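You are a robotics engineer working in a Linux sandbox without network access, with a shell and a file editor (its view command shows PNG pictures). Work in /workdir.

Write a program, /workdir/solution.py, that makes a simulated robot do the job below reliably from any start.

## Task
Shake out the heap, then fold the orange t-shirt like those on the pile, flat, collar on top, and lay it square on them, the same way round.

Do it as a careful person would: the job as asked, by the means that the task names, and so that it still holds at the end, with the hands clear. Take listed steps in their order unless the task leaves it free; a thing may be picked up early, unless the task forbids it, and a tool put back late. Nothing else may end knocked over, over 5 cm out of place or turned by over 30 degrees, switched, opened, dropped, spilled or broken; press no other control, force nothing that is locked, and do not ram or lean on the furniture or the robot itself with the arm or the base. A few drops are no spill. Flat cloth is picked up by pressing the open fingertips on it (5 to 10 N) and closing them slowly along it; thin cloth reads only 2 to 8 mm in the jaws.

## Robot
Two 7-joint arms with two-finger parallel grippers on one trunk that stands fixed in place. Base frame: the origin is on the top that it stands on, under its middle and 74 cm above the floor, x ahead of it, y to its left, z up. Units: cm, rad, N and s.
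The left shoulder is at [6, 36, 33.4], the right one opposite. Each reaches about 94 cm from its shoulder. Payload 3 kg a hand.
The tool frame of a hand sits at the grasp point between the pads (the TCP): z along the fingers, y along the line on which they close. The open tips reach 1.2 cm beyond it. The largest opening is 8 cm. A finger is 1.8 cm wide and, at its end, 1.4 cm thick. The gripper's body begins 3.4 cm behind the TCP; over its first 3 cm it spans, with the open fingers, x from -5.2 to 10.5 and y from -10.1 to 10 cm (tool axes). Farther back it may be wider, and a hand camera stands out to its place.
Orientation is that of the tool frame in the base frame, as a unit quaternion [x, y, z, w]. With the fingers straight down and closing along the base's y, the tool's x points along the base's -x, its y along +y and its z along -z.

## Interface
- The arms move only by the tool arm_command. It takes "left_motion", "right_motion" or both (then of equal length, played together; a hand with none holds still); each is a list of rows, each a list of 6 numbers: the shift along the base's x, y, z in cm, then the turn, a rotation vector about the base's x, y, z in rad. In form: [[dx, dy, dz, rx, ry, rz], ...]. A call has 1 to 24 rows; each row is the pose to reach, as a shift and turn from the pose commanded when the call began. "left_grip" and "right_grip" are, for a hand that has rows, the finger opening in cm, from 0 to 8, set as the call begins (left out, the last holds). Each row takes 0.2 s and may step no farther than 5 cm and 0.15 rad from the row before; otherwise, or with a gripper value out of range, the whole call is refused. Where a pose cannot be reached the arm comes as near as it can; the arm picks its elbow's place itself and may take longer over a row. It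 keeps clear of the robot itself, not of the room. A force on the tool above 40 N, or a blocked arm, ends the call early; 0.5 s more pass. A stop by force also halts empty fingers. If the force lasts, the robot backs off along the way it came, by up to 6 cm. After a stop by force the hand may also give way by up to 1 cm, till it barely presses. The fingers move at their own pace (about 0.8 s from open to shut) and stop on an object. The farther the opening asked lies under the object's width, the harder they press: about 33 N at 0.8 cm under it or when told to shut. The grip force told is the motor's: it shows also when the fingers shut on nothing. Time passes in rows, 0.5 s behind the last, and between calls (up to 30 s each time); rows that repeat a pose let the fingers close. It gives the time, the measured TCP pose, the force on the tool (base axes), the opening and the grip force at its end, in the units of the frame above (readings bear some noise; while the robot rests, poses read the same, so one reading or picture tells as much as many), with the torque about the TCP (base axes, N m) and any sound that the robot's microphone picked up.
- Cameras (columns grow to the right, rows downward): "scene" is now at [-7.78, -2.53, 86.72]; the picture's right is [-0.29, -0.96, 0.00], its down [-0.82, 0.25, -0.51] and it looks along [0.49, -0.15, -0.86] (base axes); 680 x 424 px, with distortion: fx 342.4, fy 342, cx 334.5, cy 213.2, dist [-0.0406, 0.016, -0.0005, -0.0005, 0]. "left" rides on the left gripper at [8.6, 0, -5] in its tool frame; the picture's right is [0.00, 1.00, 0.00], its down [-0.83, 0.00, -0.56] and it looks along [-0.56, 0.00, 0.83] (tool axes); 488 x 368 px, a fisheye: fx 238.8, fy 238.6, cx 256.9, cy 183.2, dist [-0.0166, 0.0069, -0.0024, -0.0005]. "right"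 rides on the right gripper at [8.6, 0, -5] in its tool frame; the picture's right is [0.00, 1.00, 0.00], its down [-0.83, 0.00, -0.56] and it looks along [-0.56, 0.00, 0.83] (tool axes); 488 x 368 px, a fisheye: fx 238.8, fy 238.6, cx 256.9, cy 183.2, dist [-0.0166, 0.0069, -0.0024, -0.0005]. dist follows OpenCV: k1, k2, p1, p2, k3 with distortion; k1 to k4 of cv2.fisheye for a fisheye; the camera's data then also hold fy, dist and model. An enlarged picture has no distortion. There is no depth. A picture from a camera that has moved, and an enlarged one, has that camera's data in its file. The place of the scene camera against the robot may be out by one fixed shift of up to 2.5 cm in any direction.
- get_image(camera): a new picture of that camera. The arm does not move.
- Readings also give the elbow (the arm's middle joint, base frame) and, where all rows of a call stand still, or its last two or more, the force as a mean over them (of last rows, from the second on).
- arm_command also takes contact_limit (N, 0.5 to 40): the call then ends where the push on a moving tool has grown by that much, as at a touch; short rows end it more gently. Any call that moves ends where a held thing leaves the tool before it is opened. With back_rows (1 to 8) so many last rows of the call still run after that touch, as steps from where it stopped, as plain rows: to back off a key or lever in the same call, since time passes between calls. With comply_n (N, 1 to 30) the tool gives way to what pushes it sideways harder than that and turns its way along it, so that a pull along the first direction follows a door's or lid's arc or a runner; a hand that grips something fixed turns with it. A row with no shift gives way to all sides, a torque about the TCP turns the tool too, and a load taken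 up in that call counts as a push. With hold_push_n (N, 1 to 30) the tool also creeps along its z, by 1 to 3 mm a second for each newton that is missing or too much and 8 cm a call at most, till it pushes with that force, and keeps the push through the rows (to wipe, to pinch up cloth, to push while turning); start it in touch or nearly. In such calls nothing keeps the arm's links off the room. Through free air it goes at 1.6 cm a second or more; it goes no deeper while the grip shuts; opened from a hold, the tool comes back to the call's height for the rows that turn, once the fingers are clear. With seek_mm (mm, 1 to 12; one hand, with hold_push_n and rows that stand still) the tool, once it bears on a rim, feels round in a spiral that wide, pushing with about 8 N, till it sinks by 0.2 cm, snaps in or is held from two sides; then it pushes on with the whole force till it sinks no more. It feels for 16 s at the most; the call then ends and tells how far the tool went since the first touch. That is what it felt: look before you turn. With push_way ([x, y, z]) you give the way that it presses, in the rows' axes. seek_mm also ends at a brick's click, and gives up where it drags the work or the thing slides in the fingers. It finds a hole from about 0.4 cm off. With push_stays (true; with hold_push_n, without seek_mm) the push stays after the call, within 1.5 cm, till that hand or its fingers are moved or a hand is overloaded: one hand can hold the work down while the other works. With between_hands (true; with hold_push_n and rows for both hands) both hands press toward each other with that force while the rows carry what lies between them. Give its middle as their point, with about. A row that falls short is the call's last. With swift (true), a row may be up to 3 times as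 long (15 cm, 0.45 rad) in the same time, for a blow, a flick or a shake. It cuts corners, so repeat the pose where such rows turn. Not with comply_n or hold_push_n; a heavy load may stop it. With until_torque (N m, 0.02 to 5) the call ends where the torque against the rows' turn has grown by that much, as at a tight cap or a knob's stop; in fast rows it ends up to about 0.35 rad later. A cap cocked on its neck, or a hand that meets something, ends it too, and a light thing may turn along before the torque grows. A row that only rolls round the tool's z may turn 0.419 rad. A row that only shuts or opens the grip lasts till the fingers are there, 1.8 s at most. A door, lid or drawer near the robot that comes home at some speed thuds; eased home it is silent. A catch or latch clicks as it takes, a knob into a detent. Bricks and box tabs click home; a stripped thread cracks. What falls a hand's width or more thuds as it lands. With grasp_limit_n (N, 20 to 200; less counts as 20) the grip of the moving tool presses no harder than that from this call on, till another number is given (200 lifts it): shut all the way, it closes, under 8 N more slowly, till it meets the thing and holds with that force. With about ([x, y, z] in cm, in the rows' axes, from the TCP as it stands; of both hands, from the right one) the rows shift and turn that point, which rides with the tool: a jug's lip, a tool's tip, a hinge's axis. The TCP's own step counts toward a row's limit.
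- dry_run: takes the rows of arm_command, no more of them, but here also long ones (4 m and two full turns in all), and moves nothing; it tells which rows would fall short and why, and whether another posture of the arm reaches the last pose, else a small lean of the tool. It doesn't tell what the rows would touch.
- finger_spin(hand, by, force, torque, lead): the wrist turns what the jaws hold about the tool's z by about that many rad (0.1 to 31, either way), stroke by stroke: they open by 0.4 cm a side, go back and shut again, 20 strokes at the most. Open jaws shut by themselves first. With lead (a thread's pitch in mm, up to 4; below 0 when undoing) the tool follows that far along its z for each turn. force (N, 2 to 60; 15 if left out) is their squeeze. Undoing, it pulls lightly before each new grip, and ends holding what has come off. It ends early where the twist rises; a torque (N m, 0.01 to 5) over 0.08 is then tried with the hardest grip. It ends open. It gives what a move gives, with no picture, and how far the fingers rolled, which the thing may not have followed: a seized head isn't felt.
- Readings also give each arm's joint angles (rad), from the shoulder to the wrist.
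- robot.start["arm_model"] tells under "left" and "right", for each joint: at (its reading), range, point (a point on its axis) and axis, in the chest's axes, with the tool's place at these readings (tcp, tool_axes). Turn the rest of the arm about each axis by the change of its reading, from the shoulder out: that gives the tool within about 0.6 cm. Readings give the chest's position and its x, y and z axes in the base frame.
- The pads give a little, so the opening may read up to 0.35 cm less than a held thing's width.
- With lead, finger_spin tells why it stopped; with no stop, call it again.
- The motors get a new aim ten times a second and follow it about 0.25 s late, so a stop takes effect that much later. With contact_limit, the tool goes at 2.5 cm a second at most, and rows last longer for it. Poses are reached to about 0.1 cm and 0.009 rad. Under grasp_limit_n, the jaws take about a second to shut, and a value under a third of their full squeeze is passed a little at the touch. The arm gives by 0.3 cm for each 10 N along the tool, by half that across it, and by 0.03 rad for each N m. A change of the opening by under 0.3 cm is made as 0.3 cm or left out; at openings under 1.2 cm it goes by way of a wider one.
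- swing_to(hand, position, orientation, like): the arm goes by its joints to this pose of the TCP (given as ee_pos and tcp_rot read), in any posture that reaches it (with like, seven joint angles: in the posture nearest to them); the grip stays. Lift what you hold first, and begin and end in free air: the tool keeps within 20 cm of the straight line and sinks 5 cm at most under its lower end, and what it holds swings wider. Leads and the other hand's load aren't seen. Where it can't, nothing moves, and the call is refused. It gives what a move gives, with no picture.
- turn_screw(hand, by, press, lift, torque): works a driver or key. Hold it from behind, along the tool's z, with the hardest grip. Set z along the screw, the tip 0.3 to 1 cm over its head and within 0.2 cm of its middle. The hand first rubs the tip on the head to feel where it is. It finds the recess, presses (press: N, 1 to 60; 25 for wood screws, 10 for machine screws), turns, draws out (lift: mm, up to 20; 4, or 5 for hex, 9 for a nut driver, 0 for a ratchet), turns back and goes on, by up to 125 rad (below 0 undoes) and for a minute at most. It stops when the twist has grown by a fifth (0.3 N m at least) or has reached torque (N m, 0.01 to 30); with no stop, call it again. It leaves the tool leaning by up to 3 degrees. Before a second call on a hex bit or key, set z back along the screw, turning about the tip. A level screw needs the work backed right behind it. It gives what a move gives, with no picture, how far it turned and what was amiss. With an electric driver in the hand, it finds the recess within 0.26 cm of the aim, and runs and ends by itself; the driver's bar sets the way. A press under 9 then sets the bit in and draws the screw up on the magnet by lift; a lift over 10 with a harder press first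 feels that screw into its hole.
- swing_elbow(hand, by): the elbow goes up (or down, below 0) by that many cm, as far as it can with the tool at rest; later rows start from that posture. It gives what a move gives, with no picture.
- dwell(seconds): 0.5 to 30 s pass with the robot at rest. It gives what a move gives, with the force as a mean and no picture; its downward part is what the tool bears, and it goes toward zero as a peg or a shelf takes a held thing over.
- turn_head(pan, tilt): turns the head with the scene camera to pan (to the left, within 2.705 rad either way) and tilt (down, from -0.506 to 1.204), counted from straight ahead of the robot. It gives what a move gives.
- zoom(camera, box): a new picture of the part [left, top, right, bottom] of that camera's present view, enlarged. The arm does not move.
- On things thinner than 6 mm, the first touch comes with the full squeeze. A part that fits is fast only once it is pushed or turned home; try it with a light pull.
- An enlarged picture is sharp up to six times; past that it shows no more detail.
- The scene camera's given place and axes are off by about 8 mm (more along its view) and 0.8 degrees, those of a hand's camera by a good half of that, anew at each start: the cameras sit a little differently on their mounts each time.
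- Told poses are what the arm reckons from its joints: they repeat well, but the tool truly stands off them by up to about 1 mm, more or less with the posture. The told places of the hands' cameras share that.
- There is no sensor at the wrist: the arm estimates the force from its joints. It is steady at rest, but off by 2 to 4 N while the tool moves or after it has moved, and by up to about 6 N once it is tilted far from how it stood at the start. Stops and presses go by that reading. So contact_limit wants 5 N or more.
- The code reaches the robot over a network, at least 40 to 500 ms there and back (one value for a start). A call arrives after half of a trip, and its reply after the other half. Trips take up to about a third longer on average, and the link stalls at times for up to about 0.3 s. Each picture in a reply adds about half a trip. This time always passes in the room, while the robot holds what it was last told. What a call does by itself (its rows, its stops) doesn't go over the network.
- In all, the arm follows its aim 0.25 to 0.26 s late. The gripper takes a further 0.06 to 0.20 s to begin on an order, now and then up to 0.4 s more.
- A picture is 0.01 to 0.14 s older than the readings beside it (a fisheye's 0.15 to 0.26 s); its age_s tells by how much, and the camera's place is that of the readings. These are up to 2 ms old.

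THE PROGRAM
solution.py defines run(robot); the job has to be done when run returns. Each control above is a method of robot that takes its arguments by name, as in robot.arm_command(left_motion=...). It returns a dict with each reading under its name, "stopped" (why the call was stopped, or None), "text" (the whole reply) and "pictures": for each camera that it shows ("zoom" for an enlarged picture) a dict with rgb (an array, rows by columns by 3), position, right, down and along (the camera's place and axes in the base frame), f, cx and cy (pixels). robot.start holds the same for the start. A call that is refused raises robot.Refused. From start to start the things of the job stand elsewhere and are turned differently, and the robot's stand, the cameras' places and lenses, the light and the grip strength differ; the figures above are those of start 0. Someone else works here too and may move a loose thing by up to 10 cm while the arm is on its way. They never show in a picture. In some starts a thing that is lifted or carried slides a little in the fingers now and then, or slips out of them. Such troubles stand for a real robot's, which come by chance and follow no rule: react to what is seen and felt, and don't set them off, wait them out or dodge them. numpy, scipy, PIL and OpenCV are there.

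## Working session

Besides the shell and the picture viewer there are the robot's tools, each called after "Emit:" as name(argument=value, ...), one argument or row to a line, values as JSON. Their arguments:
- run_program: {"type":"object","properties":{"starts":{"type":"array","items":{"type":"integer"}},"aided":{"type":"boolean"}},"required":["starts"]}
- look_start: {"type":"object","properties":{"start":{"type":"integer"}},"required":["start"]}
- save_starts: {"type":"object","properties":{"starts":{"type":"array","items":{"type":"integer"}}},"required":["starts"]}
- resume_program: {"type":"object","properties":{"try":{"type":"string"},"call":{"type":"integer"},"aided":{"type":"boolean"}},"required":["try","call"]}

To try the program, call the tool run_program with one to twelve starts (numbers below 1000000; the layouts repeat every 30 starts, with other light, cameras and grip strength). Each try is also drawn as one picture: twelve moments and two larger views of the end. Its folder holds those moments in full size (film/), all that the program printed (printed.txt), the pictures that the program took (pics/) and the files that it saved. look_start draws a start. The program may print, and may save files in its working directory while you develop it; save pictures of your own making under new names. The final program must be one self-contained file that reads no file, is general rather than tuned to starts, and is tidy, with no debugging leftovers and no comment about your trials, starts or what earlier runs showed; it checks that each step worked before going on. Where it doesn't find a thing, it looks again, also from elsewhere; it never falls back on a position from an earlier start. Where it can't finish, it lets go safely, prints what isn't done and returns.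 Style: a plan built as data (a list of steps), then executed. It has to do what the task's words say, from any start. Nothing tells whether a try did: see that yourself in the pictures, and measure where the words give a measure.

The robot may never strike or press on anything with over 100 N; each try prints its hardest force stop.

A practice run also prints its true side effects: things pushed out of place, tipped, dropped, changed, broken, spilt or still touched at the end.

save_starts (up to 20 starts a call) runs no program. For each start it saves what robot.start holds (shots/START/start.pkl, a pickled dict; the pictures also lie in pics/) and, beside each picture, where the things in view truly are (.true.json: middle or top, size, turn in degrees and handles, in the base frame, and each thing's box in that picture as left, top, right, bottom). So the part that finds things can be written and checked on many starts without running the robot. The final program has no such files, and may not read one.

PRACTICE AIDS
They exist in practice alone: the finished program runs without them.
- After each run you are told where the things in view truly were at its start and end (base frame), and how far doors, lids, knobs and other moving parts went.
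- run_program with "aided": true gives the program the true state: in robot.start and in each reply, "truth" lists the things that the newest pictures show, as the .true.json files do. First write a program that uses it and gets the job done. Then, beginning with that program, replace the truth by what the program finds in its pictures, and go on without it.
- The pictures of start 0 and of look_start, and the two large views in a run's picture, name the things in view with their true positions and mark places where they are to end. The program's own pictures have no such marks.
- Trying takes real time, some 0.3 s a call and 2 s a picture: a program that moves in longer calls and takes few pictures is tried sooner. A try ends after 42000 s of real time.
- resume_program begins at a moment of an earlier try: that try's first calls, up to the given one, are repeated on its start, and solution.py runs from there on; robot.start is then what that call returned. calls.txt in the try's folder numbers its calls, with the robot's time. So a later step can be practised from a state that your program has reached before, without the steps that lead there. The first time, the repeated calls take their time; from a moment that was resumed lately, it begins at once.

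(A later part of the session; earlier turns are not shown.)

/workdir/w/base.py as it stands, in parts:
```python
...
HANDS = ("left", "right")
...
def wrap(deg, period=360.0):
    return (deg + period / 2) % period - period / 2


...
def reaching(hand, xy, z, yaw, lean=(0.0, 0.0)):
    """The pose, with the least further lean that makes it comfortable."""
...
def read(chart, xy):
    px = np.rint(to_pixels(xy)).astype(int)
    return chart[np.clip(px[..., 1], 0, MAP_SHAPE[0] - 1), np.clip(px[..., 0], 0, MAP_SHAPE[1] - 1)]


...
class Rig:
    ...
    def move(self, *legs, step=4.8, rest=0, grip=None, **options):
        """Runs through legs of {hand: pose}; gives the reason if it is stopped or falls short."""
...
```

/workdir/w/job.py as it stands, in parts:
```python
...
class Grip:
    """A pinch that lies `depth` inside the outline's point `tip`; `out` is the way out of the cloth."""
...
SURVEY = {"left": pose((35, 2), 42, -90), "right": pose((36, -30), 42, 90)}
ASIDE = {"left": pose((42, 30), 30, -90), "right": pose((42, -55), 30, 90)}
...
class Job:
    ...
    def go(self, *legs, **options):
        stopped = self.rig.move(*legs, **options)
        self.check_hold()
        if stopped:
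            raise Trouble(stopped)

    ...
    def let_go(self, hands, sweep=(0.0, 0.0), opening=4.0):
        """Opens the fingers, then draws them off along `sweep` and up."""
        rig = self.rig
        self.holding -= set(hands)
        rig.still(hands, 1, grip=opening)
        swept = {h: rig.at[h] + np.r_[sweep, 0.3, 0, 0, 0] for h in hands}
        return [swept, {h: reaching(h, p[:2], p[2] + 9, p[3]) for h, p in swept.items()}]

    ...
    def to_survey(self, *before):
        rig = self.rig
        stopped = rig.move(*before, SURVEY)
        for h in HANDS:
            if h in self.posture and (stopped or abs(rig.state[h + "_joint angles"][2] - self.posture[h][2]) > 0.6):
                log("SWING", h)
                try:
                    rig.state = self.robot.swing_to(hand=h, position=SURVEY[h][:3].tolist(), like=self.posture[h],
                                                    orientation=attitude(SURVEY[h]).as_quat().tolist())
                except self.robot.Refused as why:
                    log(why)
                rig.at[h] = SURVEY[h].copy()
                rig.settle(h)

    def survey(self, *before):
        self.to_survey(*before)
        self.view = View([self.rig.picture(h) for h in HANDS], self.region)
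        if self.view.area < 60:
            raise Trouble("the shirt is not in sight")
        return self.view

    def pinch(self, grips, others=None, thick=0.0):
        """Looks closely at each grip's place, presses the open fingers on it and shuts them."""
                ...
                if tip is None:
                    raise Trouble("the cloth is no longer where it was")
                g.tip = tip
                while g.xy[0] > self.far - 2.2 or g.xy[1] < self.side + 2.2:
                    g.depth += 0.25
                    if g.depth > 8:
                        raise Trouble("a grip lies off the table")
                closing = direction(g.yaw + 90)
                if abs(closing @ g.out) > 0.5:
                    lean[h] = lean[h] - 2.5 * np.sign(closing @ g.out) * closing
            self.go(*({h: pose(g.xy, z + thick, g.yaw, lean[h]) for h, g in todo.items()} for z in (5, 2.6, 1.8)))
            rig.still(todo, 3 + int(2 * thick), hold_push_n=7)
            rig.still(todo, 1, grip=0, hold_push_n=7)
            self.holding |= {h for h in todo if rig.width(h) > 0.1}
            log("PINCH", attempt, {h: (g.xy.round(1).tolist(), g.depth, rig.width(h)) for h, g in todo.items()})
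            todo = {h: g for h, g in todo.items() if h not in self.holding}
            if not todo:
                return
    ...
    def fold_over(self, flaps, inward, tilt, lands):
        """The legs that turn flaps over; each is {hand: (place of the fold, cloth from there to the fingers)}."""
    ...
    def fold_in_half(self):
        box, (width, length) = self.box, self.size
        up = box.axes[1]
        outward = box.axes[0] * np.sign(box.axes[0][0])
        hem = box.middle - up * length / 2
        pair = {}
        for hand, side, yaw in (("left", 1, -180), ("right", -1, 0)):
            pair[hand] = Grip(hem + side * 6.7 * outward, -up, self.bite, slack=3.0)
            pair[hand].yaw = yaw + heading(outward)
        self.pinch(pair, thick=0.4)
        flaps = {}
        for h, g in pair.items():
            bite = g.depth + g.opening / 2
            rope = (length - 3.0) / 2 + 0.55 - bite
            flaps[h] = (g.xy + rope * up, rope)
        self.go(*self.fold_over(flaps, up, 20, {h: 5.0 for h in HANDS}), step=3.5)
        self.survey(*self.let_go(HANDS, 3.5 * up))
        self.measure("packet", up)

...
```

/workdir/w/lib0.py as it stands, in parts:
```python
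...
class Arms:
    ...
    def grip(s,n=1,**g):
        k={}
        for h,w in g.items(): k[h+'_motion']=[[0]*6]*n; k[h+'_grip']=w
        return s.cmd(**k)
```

```bash
cd /workdir/runs; for s in 1 3 6 4 9 0; do echo "== $s"; grep -n -E "CASE|OFF|SWING|TROUBLE|END|stopped|blocked|STEP|Trace" 009_start$s/log.txt | cut -c1-330; done; head -12 009_start0/log.txt | cut -c1-250
```

```text
== 1
4:  t=7.4 l [45.04, 7.96, 1.24] w0.00 F[0.8, 0.8, 0.0] e26 q0.1 r [37.99, -37.97, 1.26] w0.00 F[1.3, -2.1, 1.9] e24 q0.1 5s {'left_grip': 0.0, 'right_grip': 0.0, 'hold_push_n': 7} stopped in row 1 (left hand): the force on the tool passed its limit at 40 N (the readings are from after the stop); the commanded pose is now the mea
6:CASE 0
34:  OFF {'left': [43.0, -29.0, 56.0, -90.0, 13.0, -23.0], 'right': [42.0, -55.0, 30.0, 90.0, 0.0, 0.0]}
35:TROUBLE a hand fell short of its pose
37:  OFF {'left': [43.0, -27.0, 48.0, -90.0, 6.0, -10.0], 'right': [42.0, -55.0, 40.0, 90.0, 0.0, 0.0]}
39:  OFF {'left': [38.0, -2.0, 6.0, -90.0, 0.0, 0.0], 'right': [42.0, -55.0, 30.0, 90.0, 0.0, 0.0]}
42:STEP spread
65:  OFF {'left': [44.0, 18.0, 46.0, -90.0, 0.0, 0.0], 'right': [44.0, -44.0, 46.0, 90.0, 0.0, 0.0]}
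86:  OFF {'left': [44.0, 12.0, 46.0, -106.0, 0.0, 0.0], 'right': [44.0, -38.0, 46.0, 74.0, 0.0, 0.0]}
98:STEP fold_far_side
110:  OFF {'left': [35.0, 2.0, 42.0, -90.0, 0.0, 0.0], 'right': [36.0, -30.0, 42.0, 90.0, 0.0, 0.0]}
111:SWING left
112:SWING right
115:STEP fold_in_half
124:  OFF {'left': [42.0, -25.0, 5.0, -179.0, -0.0, 20.0], 'right': [29.0, -25.0, 5.0, 1.0, -20.0, 10.0]}
125:END a hand fell short of its pose
== 3
6:CASE 1
34:  OFF {'left': [43.0, -29.0, 56.0, -90.0, 13.0, -23.0], 'right': [42.0, -55.0, 30.0, 90.0, 0.0, 0.0]}
35:TROUBLE a hand fell short of its pose
37:  OFF {'left': [43.0, -27.0, 48.0, -90.0, 6.0, -10.0], 'right': [42.0, -55.0, 40.0, 90.0, 0.0, 0.0]}
39:  OFF {'left': [38.0, -2.0, 6.0, -90.0, 0.0, 0.0], 'right': [42.0, -55.0, 30.0, 90.0, 0.0, 0.0]}
42:STEP spread
65:  OFF {'left': [44.0, 18.0, 46.0, -90.0, 0.0, 0.0], 'right': [44.0, -44.0, 46.0, 90.0, 0.0, 0.0]}
86:  OFF {'left': [44.0, 12.0, 46.0, -76.0, 0.0, 0.0], 'right': [44.0, -38.0, 46.0, 104.0, 0.0, 0.0]}
95:SWING left
99:STEP fold_far_side
113:STEP fold_in_half
124:SWING left
127:STEP lay_on_pile
== 6
6:CASE 2
34:  OFF {'left': [43.0, -29.0, 56.0, -90.0, 13.0, -23.0], 'right': [42.0, -55.0, 30.0, 90.0, 0.0, 0.0]}
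35:TROUBLE a hand fell short of its pose
37:  OFF {'left': [43.0, -27.0, 48.0, -90.0, 6.0, -10.0], 'right': [42.0, -55.0, 40.0, 90.0, 0.0, 0.0]}
39:  OFF {'left': [38.0, -2.0, 6.0, -90.0, 0.0, 0.0], 'right': [42.0, -55.0, 30.0, 90.0, 0.0, 0.0]}
42:STEP spread
65:  OFF {'left': [44.0, 18.0, 46.0, -90.0, 0.0, 0.0], 'right': [44.0, -44.0, 46.0, 90.0, 0.0, 0.0]}
86:  OFF {'left': [44.0, 12.0, 46.0, -73.0, 0.0, 0.0], 'right': [44.0, -38.0, 46.0, 107.0, 0.0, 0.0]}
95:SWING left
99:STEP fold_far_side
113:STEP fold_in_half
118:  OFF {'left': [41.0, 12.0, 2.0, -179.0, 0.0, -2.0], 'right': [28.0, 12.0, 2.0, 1.0, 0.0, -2.0]}
119:END a hand fell short of its pose
== 4
4:  t=7.7 l [44.97, 7.99, 1.35] w0.00 F[-1.2, 0.9, 0.7] e25 q0.1 r [38.08, -37.94, 1.26] w1.20 F[-0.5, 1.1, 4.1] e24 q0.1 4s {'left_grip': 0.0, 'right_grip': 0.0, 'hold_push_n': 7} stopped in row 1 (right hand): the force on the tool passed its limit at 69 N (the readings are from after the stop); the commanded pose is now the m
6:CASE 3
34:  OFF {'left': [43.0, -29.0, 56.0, -90.0, 13.0, -23.0], 'right': [42.0, -55.0, 30.0, 90.0, 0.0, 0.0]}
35:TROUBLE a hand fell short of its pose
37:  OFF {'left': [43.0, -27.0, 48.0, -90.0, 6.0, -10.0], 'right': [42.0, -55.0, 40.0, 90.0, 0.0, 0.0]}
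39:  OFF {'left': [38.0, -2.0, 6.0, -90.0, 0.0, 0.0], 'right': [42.0, -55.0, 30.0, 90.0, 0.0, 0.0]}
42:STEP spread
65:  OFF {'left': [44.0, 18.0, 46.0, -90.0, 0.0, 0.0], 'right': [44.0, -44.0, 46.0, 90.0, 0.0, 0.0]}
86:  OFF {'left': [44.0, 13.0, 46.0, -108.0, 0.0, 0.0], 'right': [44.0, -39.0, 46.0, 72.0, 0.0, 0.0]}
98:STEP fold_far_side
110:SWING left
113:STEP fold_in_half
124:SWING left
127:STEP lay_on_pile
== 9
3:  t=7.5 l [45.02, 8.05, 1.24] w3.99 F[-2.5, 2.8, 0.9] e25 q0.1 r [37.96, -38.05, 1.27] w3.99 F[0.2, 1.8, 1.0] e24 q-0.2 6s {'hold_push_n': 7} stopped in row 3 (left hand): the force on the tool passed its limit at 40 N (the readings are from after the stop); the commanded pose is now the measured one
6:CASE 4
34:  OFF {'left': [43.0, -29.0, 56.0, -90.0, 13.0, -23.0], 'right': [42.0, -55.0, 30.0, 90.0, 0.0, 0.0]}
35:TROUBLE a hand fell short of its pose
37:  OFF {'left': [43.0, -27.0, 48.0, -90.0, 6.0, -10.0], 'right': [42.0, -55.0, 40.0, 90.0, 0.0, 0.0]}
39:  OFF {'left': [38.0, -2.0, 6.0, -90.0, 0.0, 0.0], 'right': [42.0, -55.0, 30.0, 90.0, 0.0, 0.0]}
42:STEP spread
65:  OFF {'left': [44.0, 18.0, 46.0, -90.0, 0.0, 0.0], 'right': [44.0, -44.0, 46.0, 90.0, 0.0, 0.0]}
86:  OFF {'left': [44.0, 12.0, 46.0, -107.0, 0.0, 0.0], 'right': [44.0, -38.0, 46.0, 73.0, 0.0, 0.0]}
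95:SWING left
99:STEP fold_far_side
113:STEP fold_in_half
114:  t=171.9 l [46.28, -19.89, 17.13] w4.00 F[-2.0, 2.0, 1.5] e28 q0.9 r [34.67, -26.25, 16.88] w4.00 F[1.2, 1.4, 0.0] e-4 q-0.4 14s {'left_grip': 4.0, 'right_grip': 4.0} stopped in row 10 (left hand): the arm was blocked (arm near the other arm); the commanded pose is now the measured one
115:END stopped in row 10 (left hand): the arm was blocked (arm near the other arm); the commanded pose is now the measured one
== 0
6:CASE 5
34:  OFF {'left': [43.0, -29.0, 56.0, -90.0, 13.0, -23.0], 'right': [42.0, -55.0, 30.0, 90.0, 0.0, 0.0]}
35:TROUBLE a hand fell short of its pose
37:  OFF {'left': [43.0, -27.0, 48.0, -90.0, 6.0, -10.0], 'right': [42.0, -55.0, 40.0, 90.0, 0.0, 0.0]}
39:  OFF {'left': [38.0, -2.0, 6.0, -90.0, 0.0, 0.0], 'right': [42.0, -55.0, 30.0, 90.0, 0.0, 0.0]}
42:STEP spread
65:  OFF {'left': [44.0, 18.0, 46.0, -90.0, 0.0, 0.0], 'right': [44.0, -44.0, 46.0, 90.0, 0.0, 0.0]}
86:  OFF {'left': [44.0, 12.0, 46.0, -76.0, 0.0, 0.0], 'right': [44.0, -38.0, 46.0, 104.0, 0.0, 0.0]}
95:SWING left
99:STEP fold_far_side
113:STEP fold_in_half
124:SWING left
127:STEP lay_on_pile
  t=3.0 l [44.98, 10.05, 19.98] w8.00 F[-0.3, 1.1, -1.2] e12 q0.1 r [38.0, -37.97, 19.94] w8.00 F[-0.5, 0.2, 0.4] e-1 q-0.3 10s  
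  t=4.6 l [45.01, 8.0, 1.82] w4.00 F[-0.6, 0.6, -0.2] e25 q0.1 r [37.96, -38.08, 1.82] w4.00 F[0.6, 0.9, 0.9] e23 q0.0 5s {'left_grip': 4.0, 'right_grip': 4.0} 
  t=5.7 l [45.0, 8.02, 1.24] w4.02 F[-1.1, 2.8, 5.8] e25 q0.1 r [37.99, -38.01, 1.34] w4.00 F[0.7, 0.4, 0.6] e24 q0.1 4s {'hold_push_n': 7} 
  t=7.1 l [44.95, 7.93, 1.25] w0.00 F[-6.3, 3.3, 8.6] e25 q0.1 r [37.98, -38.0, 1.24] w0.00 F[0.8, 0.6, 0.8] e24 q0.1 7s {'left_grip': 0.0, 'right_grip': 0.0, 'hold_push_n': 7} 
  t=9.5 l [45.04, 10.03, 24.76] w0.00 F[-1.0, 1.0, 0.0] e9 q0.2 r [38.05, -38.05, 24.86] w0.00 F[0.4, 1.0, 0.8] e-6 q-0.3 8s  
CASE 5
variant 1.3 8.3
  t=12.2 l [35.0, 1.99, 42.03] w8.00 F[-0.6, 0.1, -0.7] e1 q0.3 r [36.04, -29.99, 42.04] w8.00 F[0.9, -0.1, -0.4] e-9 q-0.1 9s  
    T [[38.8, -16.8, 0.1], [39.7, -22.6, 0.1], [40.3, -26.6, 0.2], [38.2, -8.5, 0.1]] [34.6, -27.2, 0.3] 0.24 7.7
  t=15.3 l [36.97, 25.06, 39.94] w8.00 F[-0.6, 0.2, -0.3] e-5 q0.1 r [36.04, -29.99, 42.04] w8.00 F[0.4, 0.1, 0.0] e-9 q-0.1 15s  
  t=16.8 l [48.08, 24.98, 40.02] w8.00 F[-0.6, -1.6, 1.0] e4 q0.1 r [35.95, -29.98, 42.04] w8.00 F[0.6, 0.7, -0.4] e-9 q-0.1 6s  
pile [29.9 30. ] 5.0 18.7 x 22.6 way 10 print 4.5
```

```bash
cd /workdir/runs; for s in 1 3 6 4 9 0; do echo "== $s"; sed -n 2,4p 009_start$s/log.txt | cut -c1-200; done; echo; echo "== 1"; sed -n 104,125p 009_start1/log.txt | cut -c1-220;  echo "== 6"; sed -n 108,119p 009_start6/log.txt | cut -c1-220; echo "== 9"; sed -n 108,115p 009_start9/log.txt | cut -c1-220; echo == 4; sed -n 113,150p 009_start4/log.txt | cut -c1-220
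```

```text
== 1
  t=4.9 l [45.07, 7.97, 1.8] w4.00 F[0.7, -0.3, -0.9] e25 q0.1 r [38.08, -38.04, 1.83] w4.00 F[-0.7, -0.5, 0.1] e23 q0.0 6s {'left_grip': 4.0, 'right_grip': 4.0} 
  t=6.2 l [45.12, 7.93, 1.24] w4.00 F[0.2, 1.3, 9.4] e26 q0.1 r [37.99, -37.97, 1.26] w4.00 F[0.9, -1.8, 2.7] e24 q0.1 4s {'hold_push_n': 7} 
  t=7.4 l [45.04, 7.96, 1.24] w0.00 F[0.8, 0.8, 0.0] e26 q0.1 r [37.99, -37.97, 1.26] w0.00 F[1.3, -2.1, 1.9] e24 q0.1 5s {'left_grip': 0.0, 'right_grip': 0.0, 'hold_push_n': 7} stopped in row 1 (left
== 3
  t=5.1 l [44.97, 7.94, 1.68] w4.00 F[-0.1, 0.2, 0.1] e24 q0.0 r [38.07, -38.09, 1.8] w4.00 F[1.8, -0.7, 2.0] e23 q0.1 6s {'left_grip': 4.0, 'right_grip': 4.0} 
  t=6.5 l [45.0, 7.93, 1.23] w4.02 F[-1.4, 1.4, 6.3] e24 q0.0 r [38.05, -38.08, 1.59] w4.00 F[1.5, 0.9, 2.5] e23 q0.1 5s {'hold_push_n': 7} 
  t=7.8 l [45.06, 7.91, 1.23] w0.00 F[0.8, 1.1, 5.7] e24 q0.0 r [38.05, -38.07, 1.48] w0.00 F[1.8, -0.2, 1.1] e24 q0.1 5s {'left_grip': 0.0, 'right_grip': 0.0, 'hold_push_n': 7} 
== 6
  t=4.8 l [44.99, 7.95, 1.75] w4.00 F[0.2, 0.6, 1.5] e25 q0.1 r [38.02, -38.09, 1.82] w4.00 F[-0.8, 0.1, 0.9] e23 q0.1 6s {'left_grip': 4.0, 'right_grip': 4.0} 
  t=6.2 l [45.0, 7.95, 1.4] w4.00 F[-0.5, 0.3, 1.8] e25 q0.1 r [37.93, -38.04, 1.39] w4.00 F[-1.6, -0.2, 1.1] e23 q0.1 5s {'hold_push_n': 7} 
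  t=7.5 l [45.0, 7.95, 1.4] w0.00 F[-0.6, 0.4, 1.9] e25 q0.1 r [37.92, -38.05, 1.26] w0.00 F[-0.9, -0.3, 1.1] e24 q0.1 6s {'left_grip': 0.0, 'right_grip': 0.0, 'hold_push_n': 7} 
== 4
  t=5.2 l [44.96, 7.96, 1.77] w4.00 F[-0.3, 1.9, 0.7] e25 q0.1 r [37.98, -38.07, 1.8] w4.00 F[0.6, -0.3, -1.2] e23 q0.1 6s {'left_grip': 4.0, 'right_grip': 4.0} 
  t=6.5 l [44.97, 7.99, 1.34] w4.00 F[-1.2, 0.9, 0.7] e25 q0.1 r [38.07, -37.95, 1.26] w4.00 F[-1.5, -0.4, 4.1] e24 q0.1 6s {'hold_push_n': 7} 
  t=7.7 l [44.97, 7.99, 1.35] w0.00 F[-1.2, 0.9, 0.7] e25 q0.1 r [38.08, -37.94, 1.26] w1.20 F[-0.5, 1.1, 4.1] e24 q0.1 4s {'left_grip': 0.0, 'right_grip': 0.0, 'hold_push_n': 7} stopped in row 1 (rig
== 9
  t=5.9 l [45.05, 7.99, 1.84] w3.99 F[-3.2, 1.3, 1.0] e25 q0.1 r [38.02, -37.99, 1.82] w3.99 F[1.5, 1.4, -0.4] e23 q-0.3 10s {'left_grip': 4.0, 'right_grip': 4.0} 
  t=7.5 l [45.02, 8.05, 1.24] w3.99 F[-2.5, 2.8, 0.9] e25 q0.1 r [37.96, -38.05, 1.27] w3.99 F[0.2, 1.8, 1.0] e24 q-0.2 6s {'hold_push_n': 7} stopped in row 3 (left hand): the force on the tool passed
  t=8.9 l [45.01, 8.06, 1.24] w0.00 F[-3.4, 2.7, 3.4] e25 q0.1 r [37.96, -38.04, 1.26] w0.00 F[0.1, 2.3, 4.6] e24 q-0.2 5s {'left_grip': 0.0, 'right_grip': 0.0, 'hold_push_n': 7} 
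== 0
  t=4.6 l [45.01, 8.0, 1.82] w4.00 F[-0.6, 0.6, -0.2] e25 q0.1 r [37.96, -38.08, 1.82] w4.00 F[0.6, 0.9, 0.9] e23 q0.0 5s {'left_grip': 4.0, 'right_grip': 4.0} 
  t=5.7 l [45.0, 8.02, 1.24] w4.02 F[-1.1, 2.8, 5.8] e25 q0.1 r [37.99, -38.01, 1.34] w4.00 F[0.7, 0.4, 0.6] e24 q0.1 4s {'hold_push_n': 7} 
  t=7.1 l [44.95, 7.93, 1.25] w0.00 F[-6.3, 3.3, 8.6] e25 q0.1 r [37.98, -38.0, 1.24] w0.00 F[0.8, 0.6, 0.8] e24 q0.1 7s {'left_grip': 0.0, 'right_grip': 0.0, 'hold_push_n': 7} 

== 1
  t=141.3 l [46.01, 6.4, 1.7799999999999994] w0.40 F[0.9, 1.0, 0.8] e19 q-0.0 r [53.3, -19.7, 1.8000000000000007] w0.40 F[0.5, -0.5, -0.2] e18 q-0.8 3s {'left_grip': 0.0, 'right_grip': 0.0, 'hold_push_n': 7} 
PINCH 0 {'left': ([46.0, 6.3], np.float64(2.14009345590327), 0.4), 'right': ([53.3, -19.8], 2.5, 0.4)}
FAR near_edge 8.7 {'left': (array([42.55033504,  6.3       ]), np.float64(3.399664962611606)), 'right': (array([ 43.05033504, -19.7512407 ]), np.float64(10.212071988274227))}
  t=144.2 l [40.26, 6.25, 2.99] w0.40 F[1.4, 0.3, -0.1] e15 q-0.2 r [33.93, -19.76, 4.15] w0.40 F[1.5, -0.5, 1.8] e10 q-0.8 6s  
  t=145.5 l [40.26, 6.26, 2.9800000000000004] w4.00 F[1.4, 0.5, -0.1] e15 q-0.2 r [33.95, -19.76, 4.15] w4.00 F[1.4, -0.4, 1.7] e10 q-0.8 4s {'left_grip': 4.0, 'right_grip': 4.0} 
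  t=146.4 l [36.75, 6.29, 3.2799999999999994] w4.00 F[1.7, 0.9, -0.8] e13 q-0.2 r [31.83, -19.72, 4.33] w4.00 F[1.2, -0.2, 0.4] e9 q-0.8 3s  
  OFF {'left': [35.0, 2.0, 42.0, -90.0, 0.0, 0.0], 'right': [36.0, -30.0, 42.0, 90.0, 0.0, 0.0]}
SWING left
SWING right
MEASURE strip [ 35.2 -12.5] -89 [19.2 41.3] fill 0.95
  show 22 strip
STEP fold_in_half
  t=158.0 l [41.56, 7.01, 13.940000000000001] w4.00 F[1.6, -1.5, -0.2] e31 q-1.4 r [28.08, 6.66, 14.02] w4.00 F[1.2, -1.5, 1.1] e3 q1.3 35s {'left_grip': 4.0, 'right_grip': 4.0} 
  show 23 close
  show 24 close
  t=160.2 l [41.5, 6.63, 2.24] w4.00 F[1.1, 1.5, -0.8] e33 q-1.7 r [28.11, 6.73, 2.1500000000000004] w4.00 F[0.9, -0.6, -0.1] e2 q2.2 9s  
  t=161.5 l [41.51, 6.65, 2.25] w4.00 F[1.0, 1.6, -0.6] e33 q-1.7 r [28.1, 6.74, 2.17] w4.00 F[0.8, -0.4, 0.0] e2 q2.2 3s {'hold_push_n': 7} 
  t=162.8 l [41.51, 6.65, 2.25] w0.40 F[0.9, 1.4, -0.8] e33 q-1.7 r [28.09, 6.74, 2.17] w0.40 F[0.9, -0.5, 0.0] e2 q2.2 3s {'left_grip': 0.0, 'right_grip': 0.0, 'hold_push_n': 7} 
PINCH 0 {'left': ([41.5, 6.7], 1.3, 0.4), 'right': ([28.0, 6.7], 1.3, 0.4)}
  t=166.0 l [41.86, -7.91, 14.739999999999998] w0.40 F[1.3, 0.0, -0.9] e36 q-1.6 r [28.29, -9.63, 15.41] w0.40 F[0.5, 0.8, -0.1] e-11 q0.7 7s  
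  OFF {'left': [42.0, -25.0, 5.0, -179.0, -0.0, 20.0], 'right': [29.0, -25.0, 5.0, 1.0, -20.0, 10.0]}
END a hand fell short of its pose
== 6
  t=154.1 l [39.13, 12.32, 3.01] w0.40 F[2.1, 0.5, 2.5] e14 q0.1 r [34.98, -13.68, 4.16] w0.40 F[-0.4, -0.2, 1.2] e11 q-0.6 5s  
  t=155.4 l [39.14, 12.32, 2.99] w4.00 F[1.9, 0.5, 2.4] e14 q0.1 r [34.99, -13.66, 4.17] w4.00 F[-0.3, 0.3, 0.9] e11 q-0.6 3s {'left_grip': 4.0, 'right_grip': 4.0} 
  t=159.1 l [34.95, 2.0, 42.0] w4.00 F[0.4, 0.1, 1.5] e4 q0.0 r [35.99, -29.96, 42.03] w4.00 F[-1.1, 0.6, 1.0] e-0 q-0.5 7s  
MEASURE strip [34.9 -6.5] -89 [19.  41.3] fill 0.96
  show 22 strip
STEP fold_in_half
  t=166.6 l [41.25, 11.81, 13.95] w4.00 F[-0.7, 1.0, 1.5] e30 q-1.3 r [27.85, 11.54, 14.010000000000002] w4.00 F[0.5, 0.4, 0.5] e10 q-0.0 22s {'left_grip': 4.0, 'right_grip': 4.0} 
  show 23 close
  show 24 close
  t=168.4 l [41.28, 11.76, 9.690000000000001] w4.00 F[1.1, 2.0, 1.0] e30 q-1.4 r [27.84, 11.69, 10.530000000000001] w4.00 F[-1.0, -1.0, 0.4] e11 q-0.0 7s  
  OFF {'left': [41.0, 12.0, 2.0, -179.0, 0.0, -2.0], 'right': [28.0, 12.0, 2.0, 1.0, 0.0, -2.0]}
END a hand fell short of its pose
== 9
  t=161.4 l [33.87, 0.99, 4.1899999999999995] w0.40 F[-2.0, 0.5, -0.5] e13 q0.3 r [47.23, -22.2, 2.880000000000001] w0.40 F[0.3, 3.0, 0.0] e15 q-0.7 7s  
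  t=163.2 l [33.87, 1.0, 4.1899999999999995] w4.00 F[-2.0, 0.5, -0.4] e13 q0.3 r [47.23, -22.2, 3.0] w4.00 F[-0.1, 3.3, 0.4] e15 q-0.8 3s {'left_grip': 4.0, 'right_grip': 4.0} 
  t=166.6 l [35.03, 1.99, 41.98] w4.00 F[-0.6, 1.0, -0.9] e3 q0.2 r [35.89, -30.07, 41.93] w4.00 F[-0.3, 0.8, 0.6] e-2 q-0.5 8s  
MEASURE strip [36.4 -6.4] 104 [18.5 41.8] fill 0.97
  show 22 strip
STEP fold_in_half
  t=171.9 l [46.28, -19.89, 17.13] w4.00 F[-2.0, 2.0, 1.5] e28 q0.9 r [34.67, -26.25, 16.88] w4.00 F[1.2, 1.4, 0.0] e-4 q-0.4 14s {'left_grip': 4.0, 'right_grip': 4.0} stopped in row 10 (left hand): the arm was blocked (
END stopped in row 10 (left hand): the arm was blocked (arm near the other arm); the commanded pose is now the measured one
== 4
STEP fold_in_half
  t=160.4 l [47.53, -27.87, 14.559999999999999] w4.00 F[-0.8, 2.0, -0.7] e29 q1.0 r [34.87, -31.8, 14.010000000000002] w4.00 F[0.2, -0.4, -1.6] e-6 q-0.1 18s {'left_grip': 4.0, 'right_grip': 4.0} 
  show 23 close
  show 24 close
  t=163.6 l [47.9, -28.72, 2.25] w4.00 F[-0.5, 0.5, 0.5] e30 q1.0 r [34.63, -31.41, 2.1799999999999997] w4.00 F[-1.0, -0.7, -0.9] e8 q-1.0 9s  
  t=164.9 l [47.94, -28.69, 2.26] w4.00 F[-0.5, 0.6, 0.6] e30 q1.0 r [34.63, -31.42, 2.1999999999999993] w4.00 F[-1.0, -0.9, -0.8] e8 q-1.0 3s {'hold_push_n': 7} 
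  t=166.2 l [47.94, -28.69, 2.26] w0.40 F[-0.5, 0.6, 0.8] e30 q1.0 r [34.63, -31.42, 2.1999999999999993] w0.40 F[-0.8, -0.8, -0.8] e8 q-1.0 3s {'left_grip': 0.0, 'right_grip': 0.0, 'hold_push_n': 7} 
PINCH 0 {'left': ([47.9, -28.7], 2.4, 0.4), 'right': ([34.7, -31.4], 2.4, 0.4)}
  t=169.5 l [40.49, 0.39, 5.0] w0.40 F[-0.7, 2.1, 0.3] e32 q1.4 r [27.27, -2.28, 5.039999999999999] w0.40 F[0.3, 0.8, -1.0] e10 q-0.2 7s  
  t=170.8 l [40.49, 0.41, 4.99] w4.00 F[-0.8, 1.7, 0.4] e32 q1.4 r [27.22, -2.4, 4.949999999999999] w4.00 F[0.2, -1.1, -2.0] e10 q-0.2 2s {'left_grip': 4.0, 'right_grip': 4.0} 
  t=174.4 l [35.04, 2.01, 42.0] w4.00 F[-0.7, 0.8, -0.1] e17 q2.3 r [36.04, -29.98, 41.98] w4.00 F[-1.1, 0.0, -1.5] e3 q-0.6 7s  
SWING left
MEASURE packet [36.1 -4.5] 103 [18.2 21.3] fill 1.00
  show 25 packet
STEP lay_on_pile
  t=183.0 l [36.89, 25.07, 39.89] w4.00 F[0.3, 0.6, -0.3] e-5 q0.1 r [42.01, -54.98, 30.009999999999998] w4.00 F[-0.5, -0.2, 0.5] e-2 q-1.0 20s  
  t=184.6 l [48.09, 24.95, 40.05] w4.00 F[-1.2, 0.5, -0.5] e4 q0.1 r [42.01, -54.98, 30.020000000000003] w4.00 F[-0.6, 0.2, 0.5] e-2 q-1.0 5s  
pile [40.  25.9] 5.0 18.7 x 22.5 way 20 print 4.5
  show 26 pile
  t=188.7 l [37.9, -12.27, 14.05] w5.00 F[-0.2, 1.4, 0.0] e17 q0.5 r [42.01, -54.98, 30.020000000000003] w4.00 F[0.0, 0.5, 0.5] e-2 q-1.0 11s {'left_grip': 5.0} 
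  show 27 close
  t=190.6 l [37.85, -12.13, 2.8200000000000003] w5.00 F[-0.1, 2.0, 0.1] e21 q0.4 r [42.0, -54.99, 30.020000000000003] w4.00 F[0.0, 0.6, 0.5] e-2 q-1.0 5s  
  t=192.4 l [37.86, -12.12, 2.84] w5.00 F[-0.1, 2.0, 0.2] e21 q0.4 r [42.01, -54.99, 30.020000000000003] w4.00 F[0.2, 0.7, 0.3] e-2 q-1.0 4s {'hold_push_n': 7} 
  t=193.7 l [37.86, -12.11, 2.8200000000000003] w0.40 F[-0.4, 1.0, 0.2] e21 q0.4 r [42.01, -54.98, 30.020000000000003] w4.00 F[0.1, 0.5, 0.7] e-2 q-1.0 3s {'left_grip': 0.0, 'hold_push_n': 7} 
PINCH 0 {'left': ([37.9, -12.1], 2.6999999999999997, 0.4)}
  t=198.6 l [31.5, 22.87, 26.0] w0.40 F[-0.2, 0.3, -0.3] e-2 q-0.2 r [42.01, -54.97, 30.020000000000003] w4.00 F[-0.1, 0.9, 0.7] e-2 q-1.0 10s  
  t=201.8 l [44.59, 27.57, 8.45] w0.40 F[-1.0, 0.2, 0.7] e15 q-0.4 r [42.01, -54.98, 30.020000000000003] w4.00 F[-0.5, 0.8, 0.3] e-2 q-1.0 8s  
  t=203.1 l [44.57, 27.54, 8.469999999999999] w5.00 F[-0.8, 0.4, 0.7] e15 q-0.4 r [42.01, -54.98, 30.020000000000003] w4.00 F[-0.3, 0.6, 0.1] e-2 q-1.0 2s {'left_grip': 5.0} 
  t=206.0 l [36.95, 25.08, 40.0] w5.00 F[-0.8, 1.5, 0.1] e-4 q-0.0 r [42.01, -54.97, 30.020000000000003] w4.00 F[0.0, -0.5, -0.4] e-2 q-1.0 5s  
  t=207.6 l [48.12, 24.95, 39.94] w5.00 F[-0.6, 1.0, 0.7] e5 q-0.1 r [42.01, -54.98, 30.020000000000003] w4.00 F[0.2, -0.6, -0.1] e-2 q-1.0 4s  
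pile [40.  25.9] 5.0 18.7 x 22.5 way 20 print 4.5
  show 28 pile
  t=209.7 l [44.93, 7.91, 40.05] w5.00 F[-0.2, 0.9, 0.3] e6 q-0.0 r [42.0, -54.99, 30.009999999999998] w4.00 F[0.4, -0.8, -0.2] e-2 q-1.0 5s  
```

```bash
cd /workdir/runs; ls 009_start6; grep -n "" 009_start6/calls.txt | tail -5 | cut -c1-400; grep -h "force stops" -r . 2>/dev/null | head -3; grep -l "passed its limit" 00[2-8]*/log.txt
```

```text
calls.txt
d01_pile.png
d02_heap.png
d03_close.png
d04_trail.png
d05_close.png
d06_survey.png
d07_heap.png
d08_close.png
d09_trail.png
d10_close.png
d11_face.png
d12_face.png
d13_survey.png
d14_pair.png
d15_close.png
d16_close.png
d17_face.png
d18_face.png
d19_survey.png
d20_close.png
d21_close.png
d22_strip.png
d23_close.png
d24_close.png
film
film.png
log.txt
pics
printed.txt
solution.py
91:91 160.1 s zoom
92:92 166.6 s arm_command
93:93 166.8 s get_image
94:94 167.2 s get_image
95:95 168.4 s arm_command
006_start1/log.txt
006_start2/log.txt
006_start4/log.txt
006_start5/log.txt
```

```bash
cd /workdir/runs; grep -h "passed its limit" 006*/log.txt | cut -c1-260; echo; grep -h "hold_push" 00[78]*/log.txt | cut -c1-170 | head -40
```

```text
  t=9.9 l [40.01, 21.92, 36.09] w8.00 F[1.2, -1.2, -0.1] r [32.03, -15.89, 1.53] w5.00 F[-0.9, -1.0, 1.7] stopped in row 5 (right hand): the force on the tool passed its limit at 47 N (the readings are from after the stop); the commanded pose is now the measur
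  t=34.7 l [40.04, 6.84, 24.27] w0.33 F[0.0, 1.5, -0.6] r [39.98, -22.77, 1.49] w4.96 F[-2.2, 1.2, 5.3] stopped in row 7 (right hand): the force on the tool passed its limit at 48 N (the readings are from after the stop); the commanded pose is now the measured
  t=40.6 l [40.0, 6.69, 32.94] w0.46 F[0.5, 1.1, 0.0] r [44.38, -13.46, 1.61] w4.99 F[-0.6, -0.8, 2.3] stopped in row 7 (right hand): the force on the tool passed its limit at 54 N (the readings are from after the stop); the commanded pose is now the measured 
  t=10.8 l [40.02, 21.96, 35.99] w7.99 F[-0.8, -0.6, 0.1] r [36.81, -11.02, 1.47] w1.18 F[2.1, 2.1, 2.3] stopped in row 1 (right hand): the force on the tool passed its limit at 50 N (the readings are from after the stop); the commanded pose is now the measure
```

```bash
cd /workdir/runs; sed -n 1,30p 008_start0/log.txt 2>/dev/null | cut -c1-200; ls | tr '\n' ' '; echo; grep -h -B3 -A3 "passed its limit" 006_start5/log.txt 006_start1/log.txt | cut -c1-200; cat ../w/e1.py | sed -n 1,60p
```

```text
002_start1 004_start0 005_start0 005_start1 005_start2 005_start6 006_start0 006_start1 006_start13 006_start17 006_start19 006_start2 006_start3 006_start4 006_start5 006_start6 006_start8 006_start9 007_start0 008_start2 009_start0 009_start1 009_start3 009_start4 009_start6 009_start9 
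table 55.94368593719698 -42.399536749350546 push False
  t=7.9 l [40.03, 21.98, 36.01] w7.99 F[-1.5, 0.0, 0.3] r [36.78, -11.05, 13.95] w7.99 F[-1.3, -0.5, 0.3]  7s 
  t=9.6 l [40.02, 21.96, 36.0] w7.99 F[-2.3, -0.2, 0.6] r [36.83, -11.04, 1.42] w5.02 F[-2.6, -4.9, 13.7]  32s {'right_grip': 5.0}
  t=10.8 l [40.02, 21.96, 35.99] w7.99 F[-0.8, -0.6, 0.1] r [36.81, -11.02, 1.47] w1.18 F[2.1, 2.1, 2.3] stopped in row 1 (right hand): the force on the tool passed its limit at 50 N (the readings are
  t=14.1 l [39.96, 22.01, 30.01] w4.99 F[-1.5, 0.2, 0.0] r [39.94, -4.07, 62.0] w0.48 F[1.1, -0.9, -1.9]  139s {'left_grip': 5.0}
  t=16.3 l [39.97, 22.01, 30.01] w4.99 F[-1.7, -0.9, 1.2] r [40.01, -3.92, 61.99] w0.50 F[0.0, 1.2, -1.9]  77s {'swift': True}
    T [[39.7, -8.5, 23.2], [37.9, -9.2, 27.3], [43.6, -5.7, 47.4], [43.3, -3.6, 40.1]] [40.0, -3.5, 60.7] 0.09 64.0
--
    T [[46.9, -22.1, 0.2], [44.7, -13.1, 0.2], [41.9, -10.2, 0.1], [44.5, -28.3, 0.1]] [31.0, -16.9, 0.2] 0.2 7.3
table 55.666577231462135 -42.72885406963511 push False
  t=8.0 l [39.99, 21.94, 36.12] w8.00 F[0.9, -0.7, -0.1] r [32.06, -15.99, 14.05] w8.00 F[0.3, -0.9, 0.8]  7s 
  t=9.9 l [40.01, 21.92, 36.09] w8.00 F[1.2, -1.2, -0.1] r [32.03, -15.89, 1.53] w5.00 F[-0.9, -1.0, 1.7] stopped in row 5 (right hand): the force on the tool passed its limit at 47 N (the readings ar
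  OFF right [ 32.  -16.    1.2 154.3   0.    0. ]
  t=15.5 l [40.02, 21.91, 36.08] w8.00 F[0.8, -1.6, -0.3] r [32.03, -15.92, 1.5] w0.68 F[0.4, -1.2, 4.0]  234s {'right_grip': 0.0}
  t=19.0 l [40.01, 22.03, 30.01] w5.00 F[1.2, 0.2, -0.6] r [40.02, -4.08, 61.93] w0.65 F[0.5, -1.0, -1.8]  138s {'left_grip': 5.0}
SURVEY = {"left": pose((35, 2), 42, -90), "right": pose((35, -30), 42, 90)}
class Job:
    def __init__(s, robot):
        s.rig = Rig(robot); s.robot = robot
        s.push = int(abs(robot.start["left_ee_pos"][0]) * 100) % 3 != 0
    def region(s, cams):
        m = (GRID[..., 0] < s.far + 0.2) & (GRID[..., 1] > s.side + 0.5) & (GRID[..., 1] < 14)
        return m
    def look(s, hands, name):
        vs = [top_view(s.rig.picture(h)) for h in hands]
        m = s.region(0) & np.any([v[1] for v in vs], 0)
        for rgb, seen in vs:
            m &= orange(rgb) | ~seen
        s.rgb = np.mean([v[0] for v in vs], 0).astype(np.uint8)
        return largest(grow(grow(m, -0.25), 0.25))
    def yaw_for(s, h, yaw):
        return INWARD[h] + wrap(yaw - INWARD[h], 180)
    def pinch(s, h, xy, yaw, w=5):
        r = s.rig
        r.move({h: pose(xy, 9, yaw)}, {h: pose(xy, 2.5, yaw)}, {h: pose(xy, 1.7 if s.push else 1.15, yaw)}, grip={h: w})
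        if s.push:
            r.still([h], 3, hold_push_n=7)
            r.still([h], 1, grip=0, hold_push_n=7)
        else:
            r.still([h], 1, grip=0)
        return r.width(h) > 0.1
    def hang_length(s, h):
        cam = s.rig.picture("scene"); p = s.rig.tcp(h)
        Z, Y = np.meshgrid(np.arange(0, 70, .25), np.arange(-13, 13, .25), indexing="ij")
        rgb, seen = sample(cam, np.dstack([Z * 0 + p[0], p[1] + Y, p[2] - Z]))
        m = largest(orange(rgb) & seen & (Z > 8))
        return float(Z[m].max()) if m.sum() > 200 else 0.0
    def run(s):
        r = s.rig
        r.move(SURVEY)
        s.robot.turn_head(pan=-0.1, tilt=0.85)
        s.far, s.side = table_edges(r.picture("right"))
        log("table", s.far, s.side, "push", s.push)
        for k in range(3):
            m = s.look(HANDS, "heap"); c = GRID[m].mean(0); o = outline(m)
            ok = (np.linalg.norm(o - SHOULDER["right"][:2], axis=1) > 26) & (o[:, 0] < s.far - 2)
            tip = o[np.argmax(np.linalg.norm(o - c, axis=1) * ok)]
            d = unit(c - tip); xy = tip + 2.2 * d
            show("heap", s.rgb, m, [xy])
            r.move({"left": pose((40, 22), 36, -90), "right": pose(xy, 14, s.yaw_for("right", heading(d)))})
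            if s.pinch("right", xy, s.yaw_for("right", heading(d))): break
            r.move({"right": pose(xy, 12, r.at["right"][3])}, SURVEY, grip={"right": 5})
        h = "right"; L0 = 0
        for k in range(4):
            g = OTHER[h]; sg = 1 if h == "left" else -1
            y0 = -22 if h == "left" else -4
            top = reaching(h, (40, y0), 62, INWARD[h])
            away = pose((40, -48 if g == "right" else 22), 30, INWARD[g])
            up = r.at[h].copy(); up[2] += 9
            upg = r.at[g].copy(); upg[2] += 5; upg[1] -= sg * 8
            r.move({h: up, g: upg}, {h: top, g: away}, grip={g: 5})
            if k == 0:
                low = top.copy(); low[2] -= 14
                r.move({h: low}, {h: top}, {h: low}, {h: top}, step=14.5, swift=True)
            L = s.hang_length(h)
```

```bash
cd /workdir/runs; grep -h "hold_push" 006*/log.txt | python3 -c "
import sys,re
out=[]
for l in sys.stdin:
    m=re.findall(r'([lr]) \[([^\]]*)\] w([\d.]+) F\[([^\]]*)\]',l)
    b=min(m,key=lambda x:float(x[1].split(',')[2]))
    out.append('%s%.2f/%.0f/w%s'%('G' if 'grip' in l else '',float(b[1].split(',')[2]),float(b[3].split(',')[2]),b[2]))
print(' '.join(out))"
```

```text
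1.57/5/w4.99 G1.49/6/w0.64 1.60/6/w5.01 G1.57/6/w0.47 1.56/6/w4.98 G1.57/8/w0.45 1.46/9/w5.03 G1.47/6/w0.37 1.60/4/w4.99 G1.58/5/w0.55 1.44/10/w4.99 G1.45/6/w0.47 1.53/5/w4.99 G1.51/10/w0.47 1.47/4/w5.03 G1.44/7/w0.43 1.53/3/w5.01 G1.45/7/w0.62 1.48/8/w5.01 G1.50/8/w0.36 1.39/6/w5.01 G1.41/7/w0.50 1.42/2/w4.96 G1.40/6/w0.39 1.63/5/w4.99 G1.61/8/w0.62 1.45/8/w4.99 G1.47/8/w0.37 1.52/5/w4.97 G1.50/6/w0.53 1.54/6/w4.99 G1.57/8/w0.46 1.56/5/w4.98 G1.54/6/w0.90 1.61/5/w4.98 G1.57/7/w0.62 1.86/7/w5.02 G1.84/8/w0.62 1.41/5/w5.04 G1.40/11/w0.42 1.55/8/w5.00 G1.53/6/w0.60 14.65/2/w5.00 G14.66/2/w0.00 1.52/6/w5.02 G1.50/9/w0.36 1.70/6/w4.96 G1.68/7/w0.72 1.58/5/w5.00 G1.52/6/w0.63 1.48/6/w5.00 G1.49/6/w0.34 1.46/4/w5.02 G1.45/9/w0.22 1.36/6/w5.02 G1.36/7/w0.40 1.48/6/w5.01 G1.47/7/w0.69 1.58/6/w5.01 G1.58/7/w0.36 1.57/6/w5.04 G1.58/7/w0.45 1.42/8/w5.01 G1.44/6/w0.51
```

```bash
cd /workdir/w; python3 - <<'E'
j=open('job.py').read()
j=j.replace("""        swept = {h: rig.at[h] + np.r_[sweep, 0.3, 0, 0, 0] for h in hands}
""","""        swept = {h: reaching(h, rig.at[h][:2] + sweep, rig.at[h][2] + 0.3, rig.at[h][3], rig.at[h][4:]) for h in hands}
""")
j=j.replace("""        stopped = rig.move(*before, SURVEY)
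        for h in HANDS:
            if h in self.posture and (stopped or""","""        stopped = rig.move(*before, SURVEY)
        if stopped:
            for h in HANDS:
                rig.move({h: reaching(h, rig.at[h][:2], max(rig.at[h][2], 25), rig.at[h][3])})
            stopped = rig.move(SURVEY)
        for h in HANDS:
            if h in self.posture and rig.at[h][2] > 20 and (stopped or""")
j=j.replace("""                if abs(closing @ g.out) > 0.5:
                    lean[h] = lean[h] - 2.5 * np.sign""","""                if abs(closing @ g.out) > 0.5 and self.bite < 2:
                    lean[h] = lean[h] - 1.2 * np.sign""")
a=j.index("        outward = box.axes[0] * np.sign"); b=j.index("        self.survey(*self.let_go(HANDS, 3.5 * up))")
j=j[:a]+"""        grip = Grip(box.middle - up * length / 2, -up, self.bite, slack=3.0)
        grip.yaw = wrap(box.angle + 90, 180)
        self.pinch({"left": grip}, {"right": ASIDE["right"]}, thick=0.3)
        rope = (length - 3.0) / 2 + 0.55 - grip.depth - grip.opening / 2
        self.go(*self.fold_over({"left": (grip.xy + rope * up, rope)}, up, 20, {"left": 5.0}), step=3.5)
"""+j[b:].replace("self.let_go(HANDS, 3.5 * up)","self.let_go([\"left\"], 3.5 * up)",1)
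open('job.py','w').write(j)
E
for c in 0 1 2 3 4 5; do python3 mock1.py $c 2>&1 | grep -E "bad|Trace|END|MEASURE p|Error" | cut -c1-150; done; cat dbg.py base.py job.py > ../solution.py
```

```text
MEASURE packet [36.1 -4.5] 103 [18.2 21.3] fill 1.00
  bad t=69.2 {'right': ([30.2, -35.4, 5.9], np.float64(0.4), 14)}
MEASURE packet [36.1  1.5] 103 [18.2 21.3] fill 1.00
MEASURE packet [ 36.2 -14.5] -90 [18.2 21.4] fill 1.00
MEASURE packet [36.1 -4.5] 103 [18.2 21.3] fill 1.00
MEASURE packet [36.1  1.5] 103 [18.2 21.3] fill 1.00
  bad t=69.2 {'right': ([30.2, -35.4, 5.9], np.float64(0.4), 14)}
MEASURE packet [36.1 -0.7] 103 [18.2 21.3] fill 1.00
```

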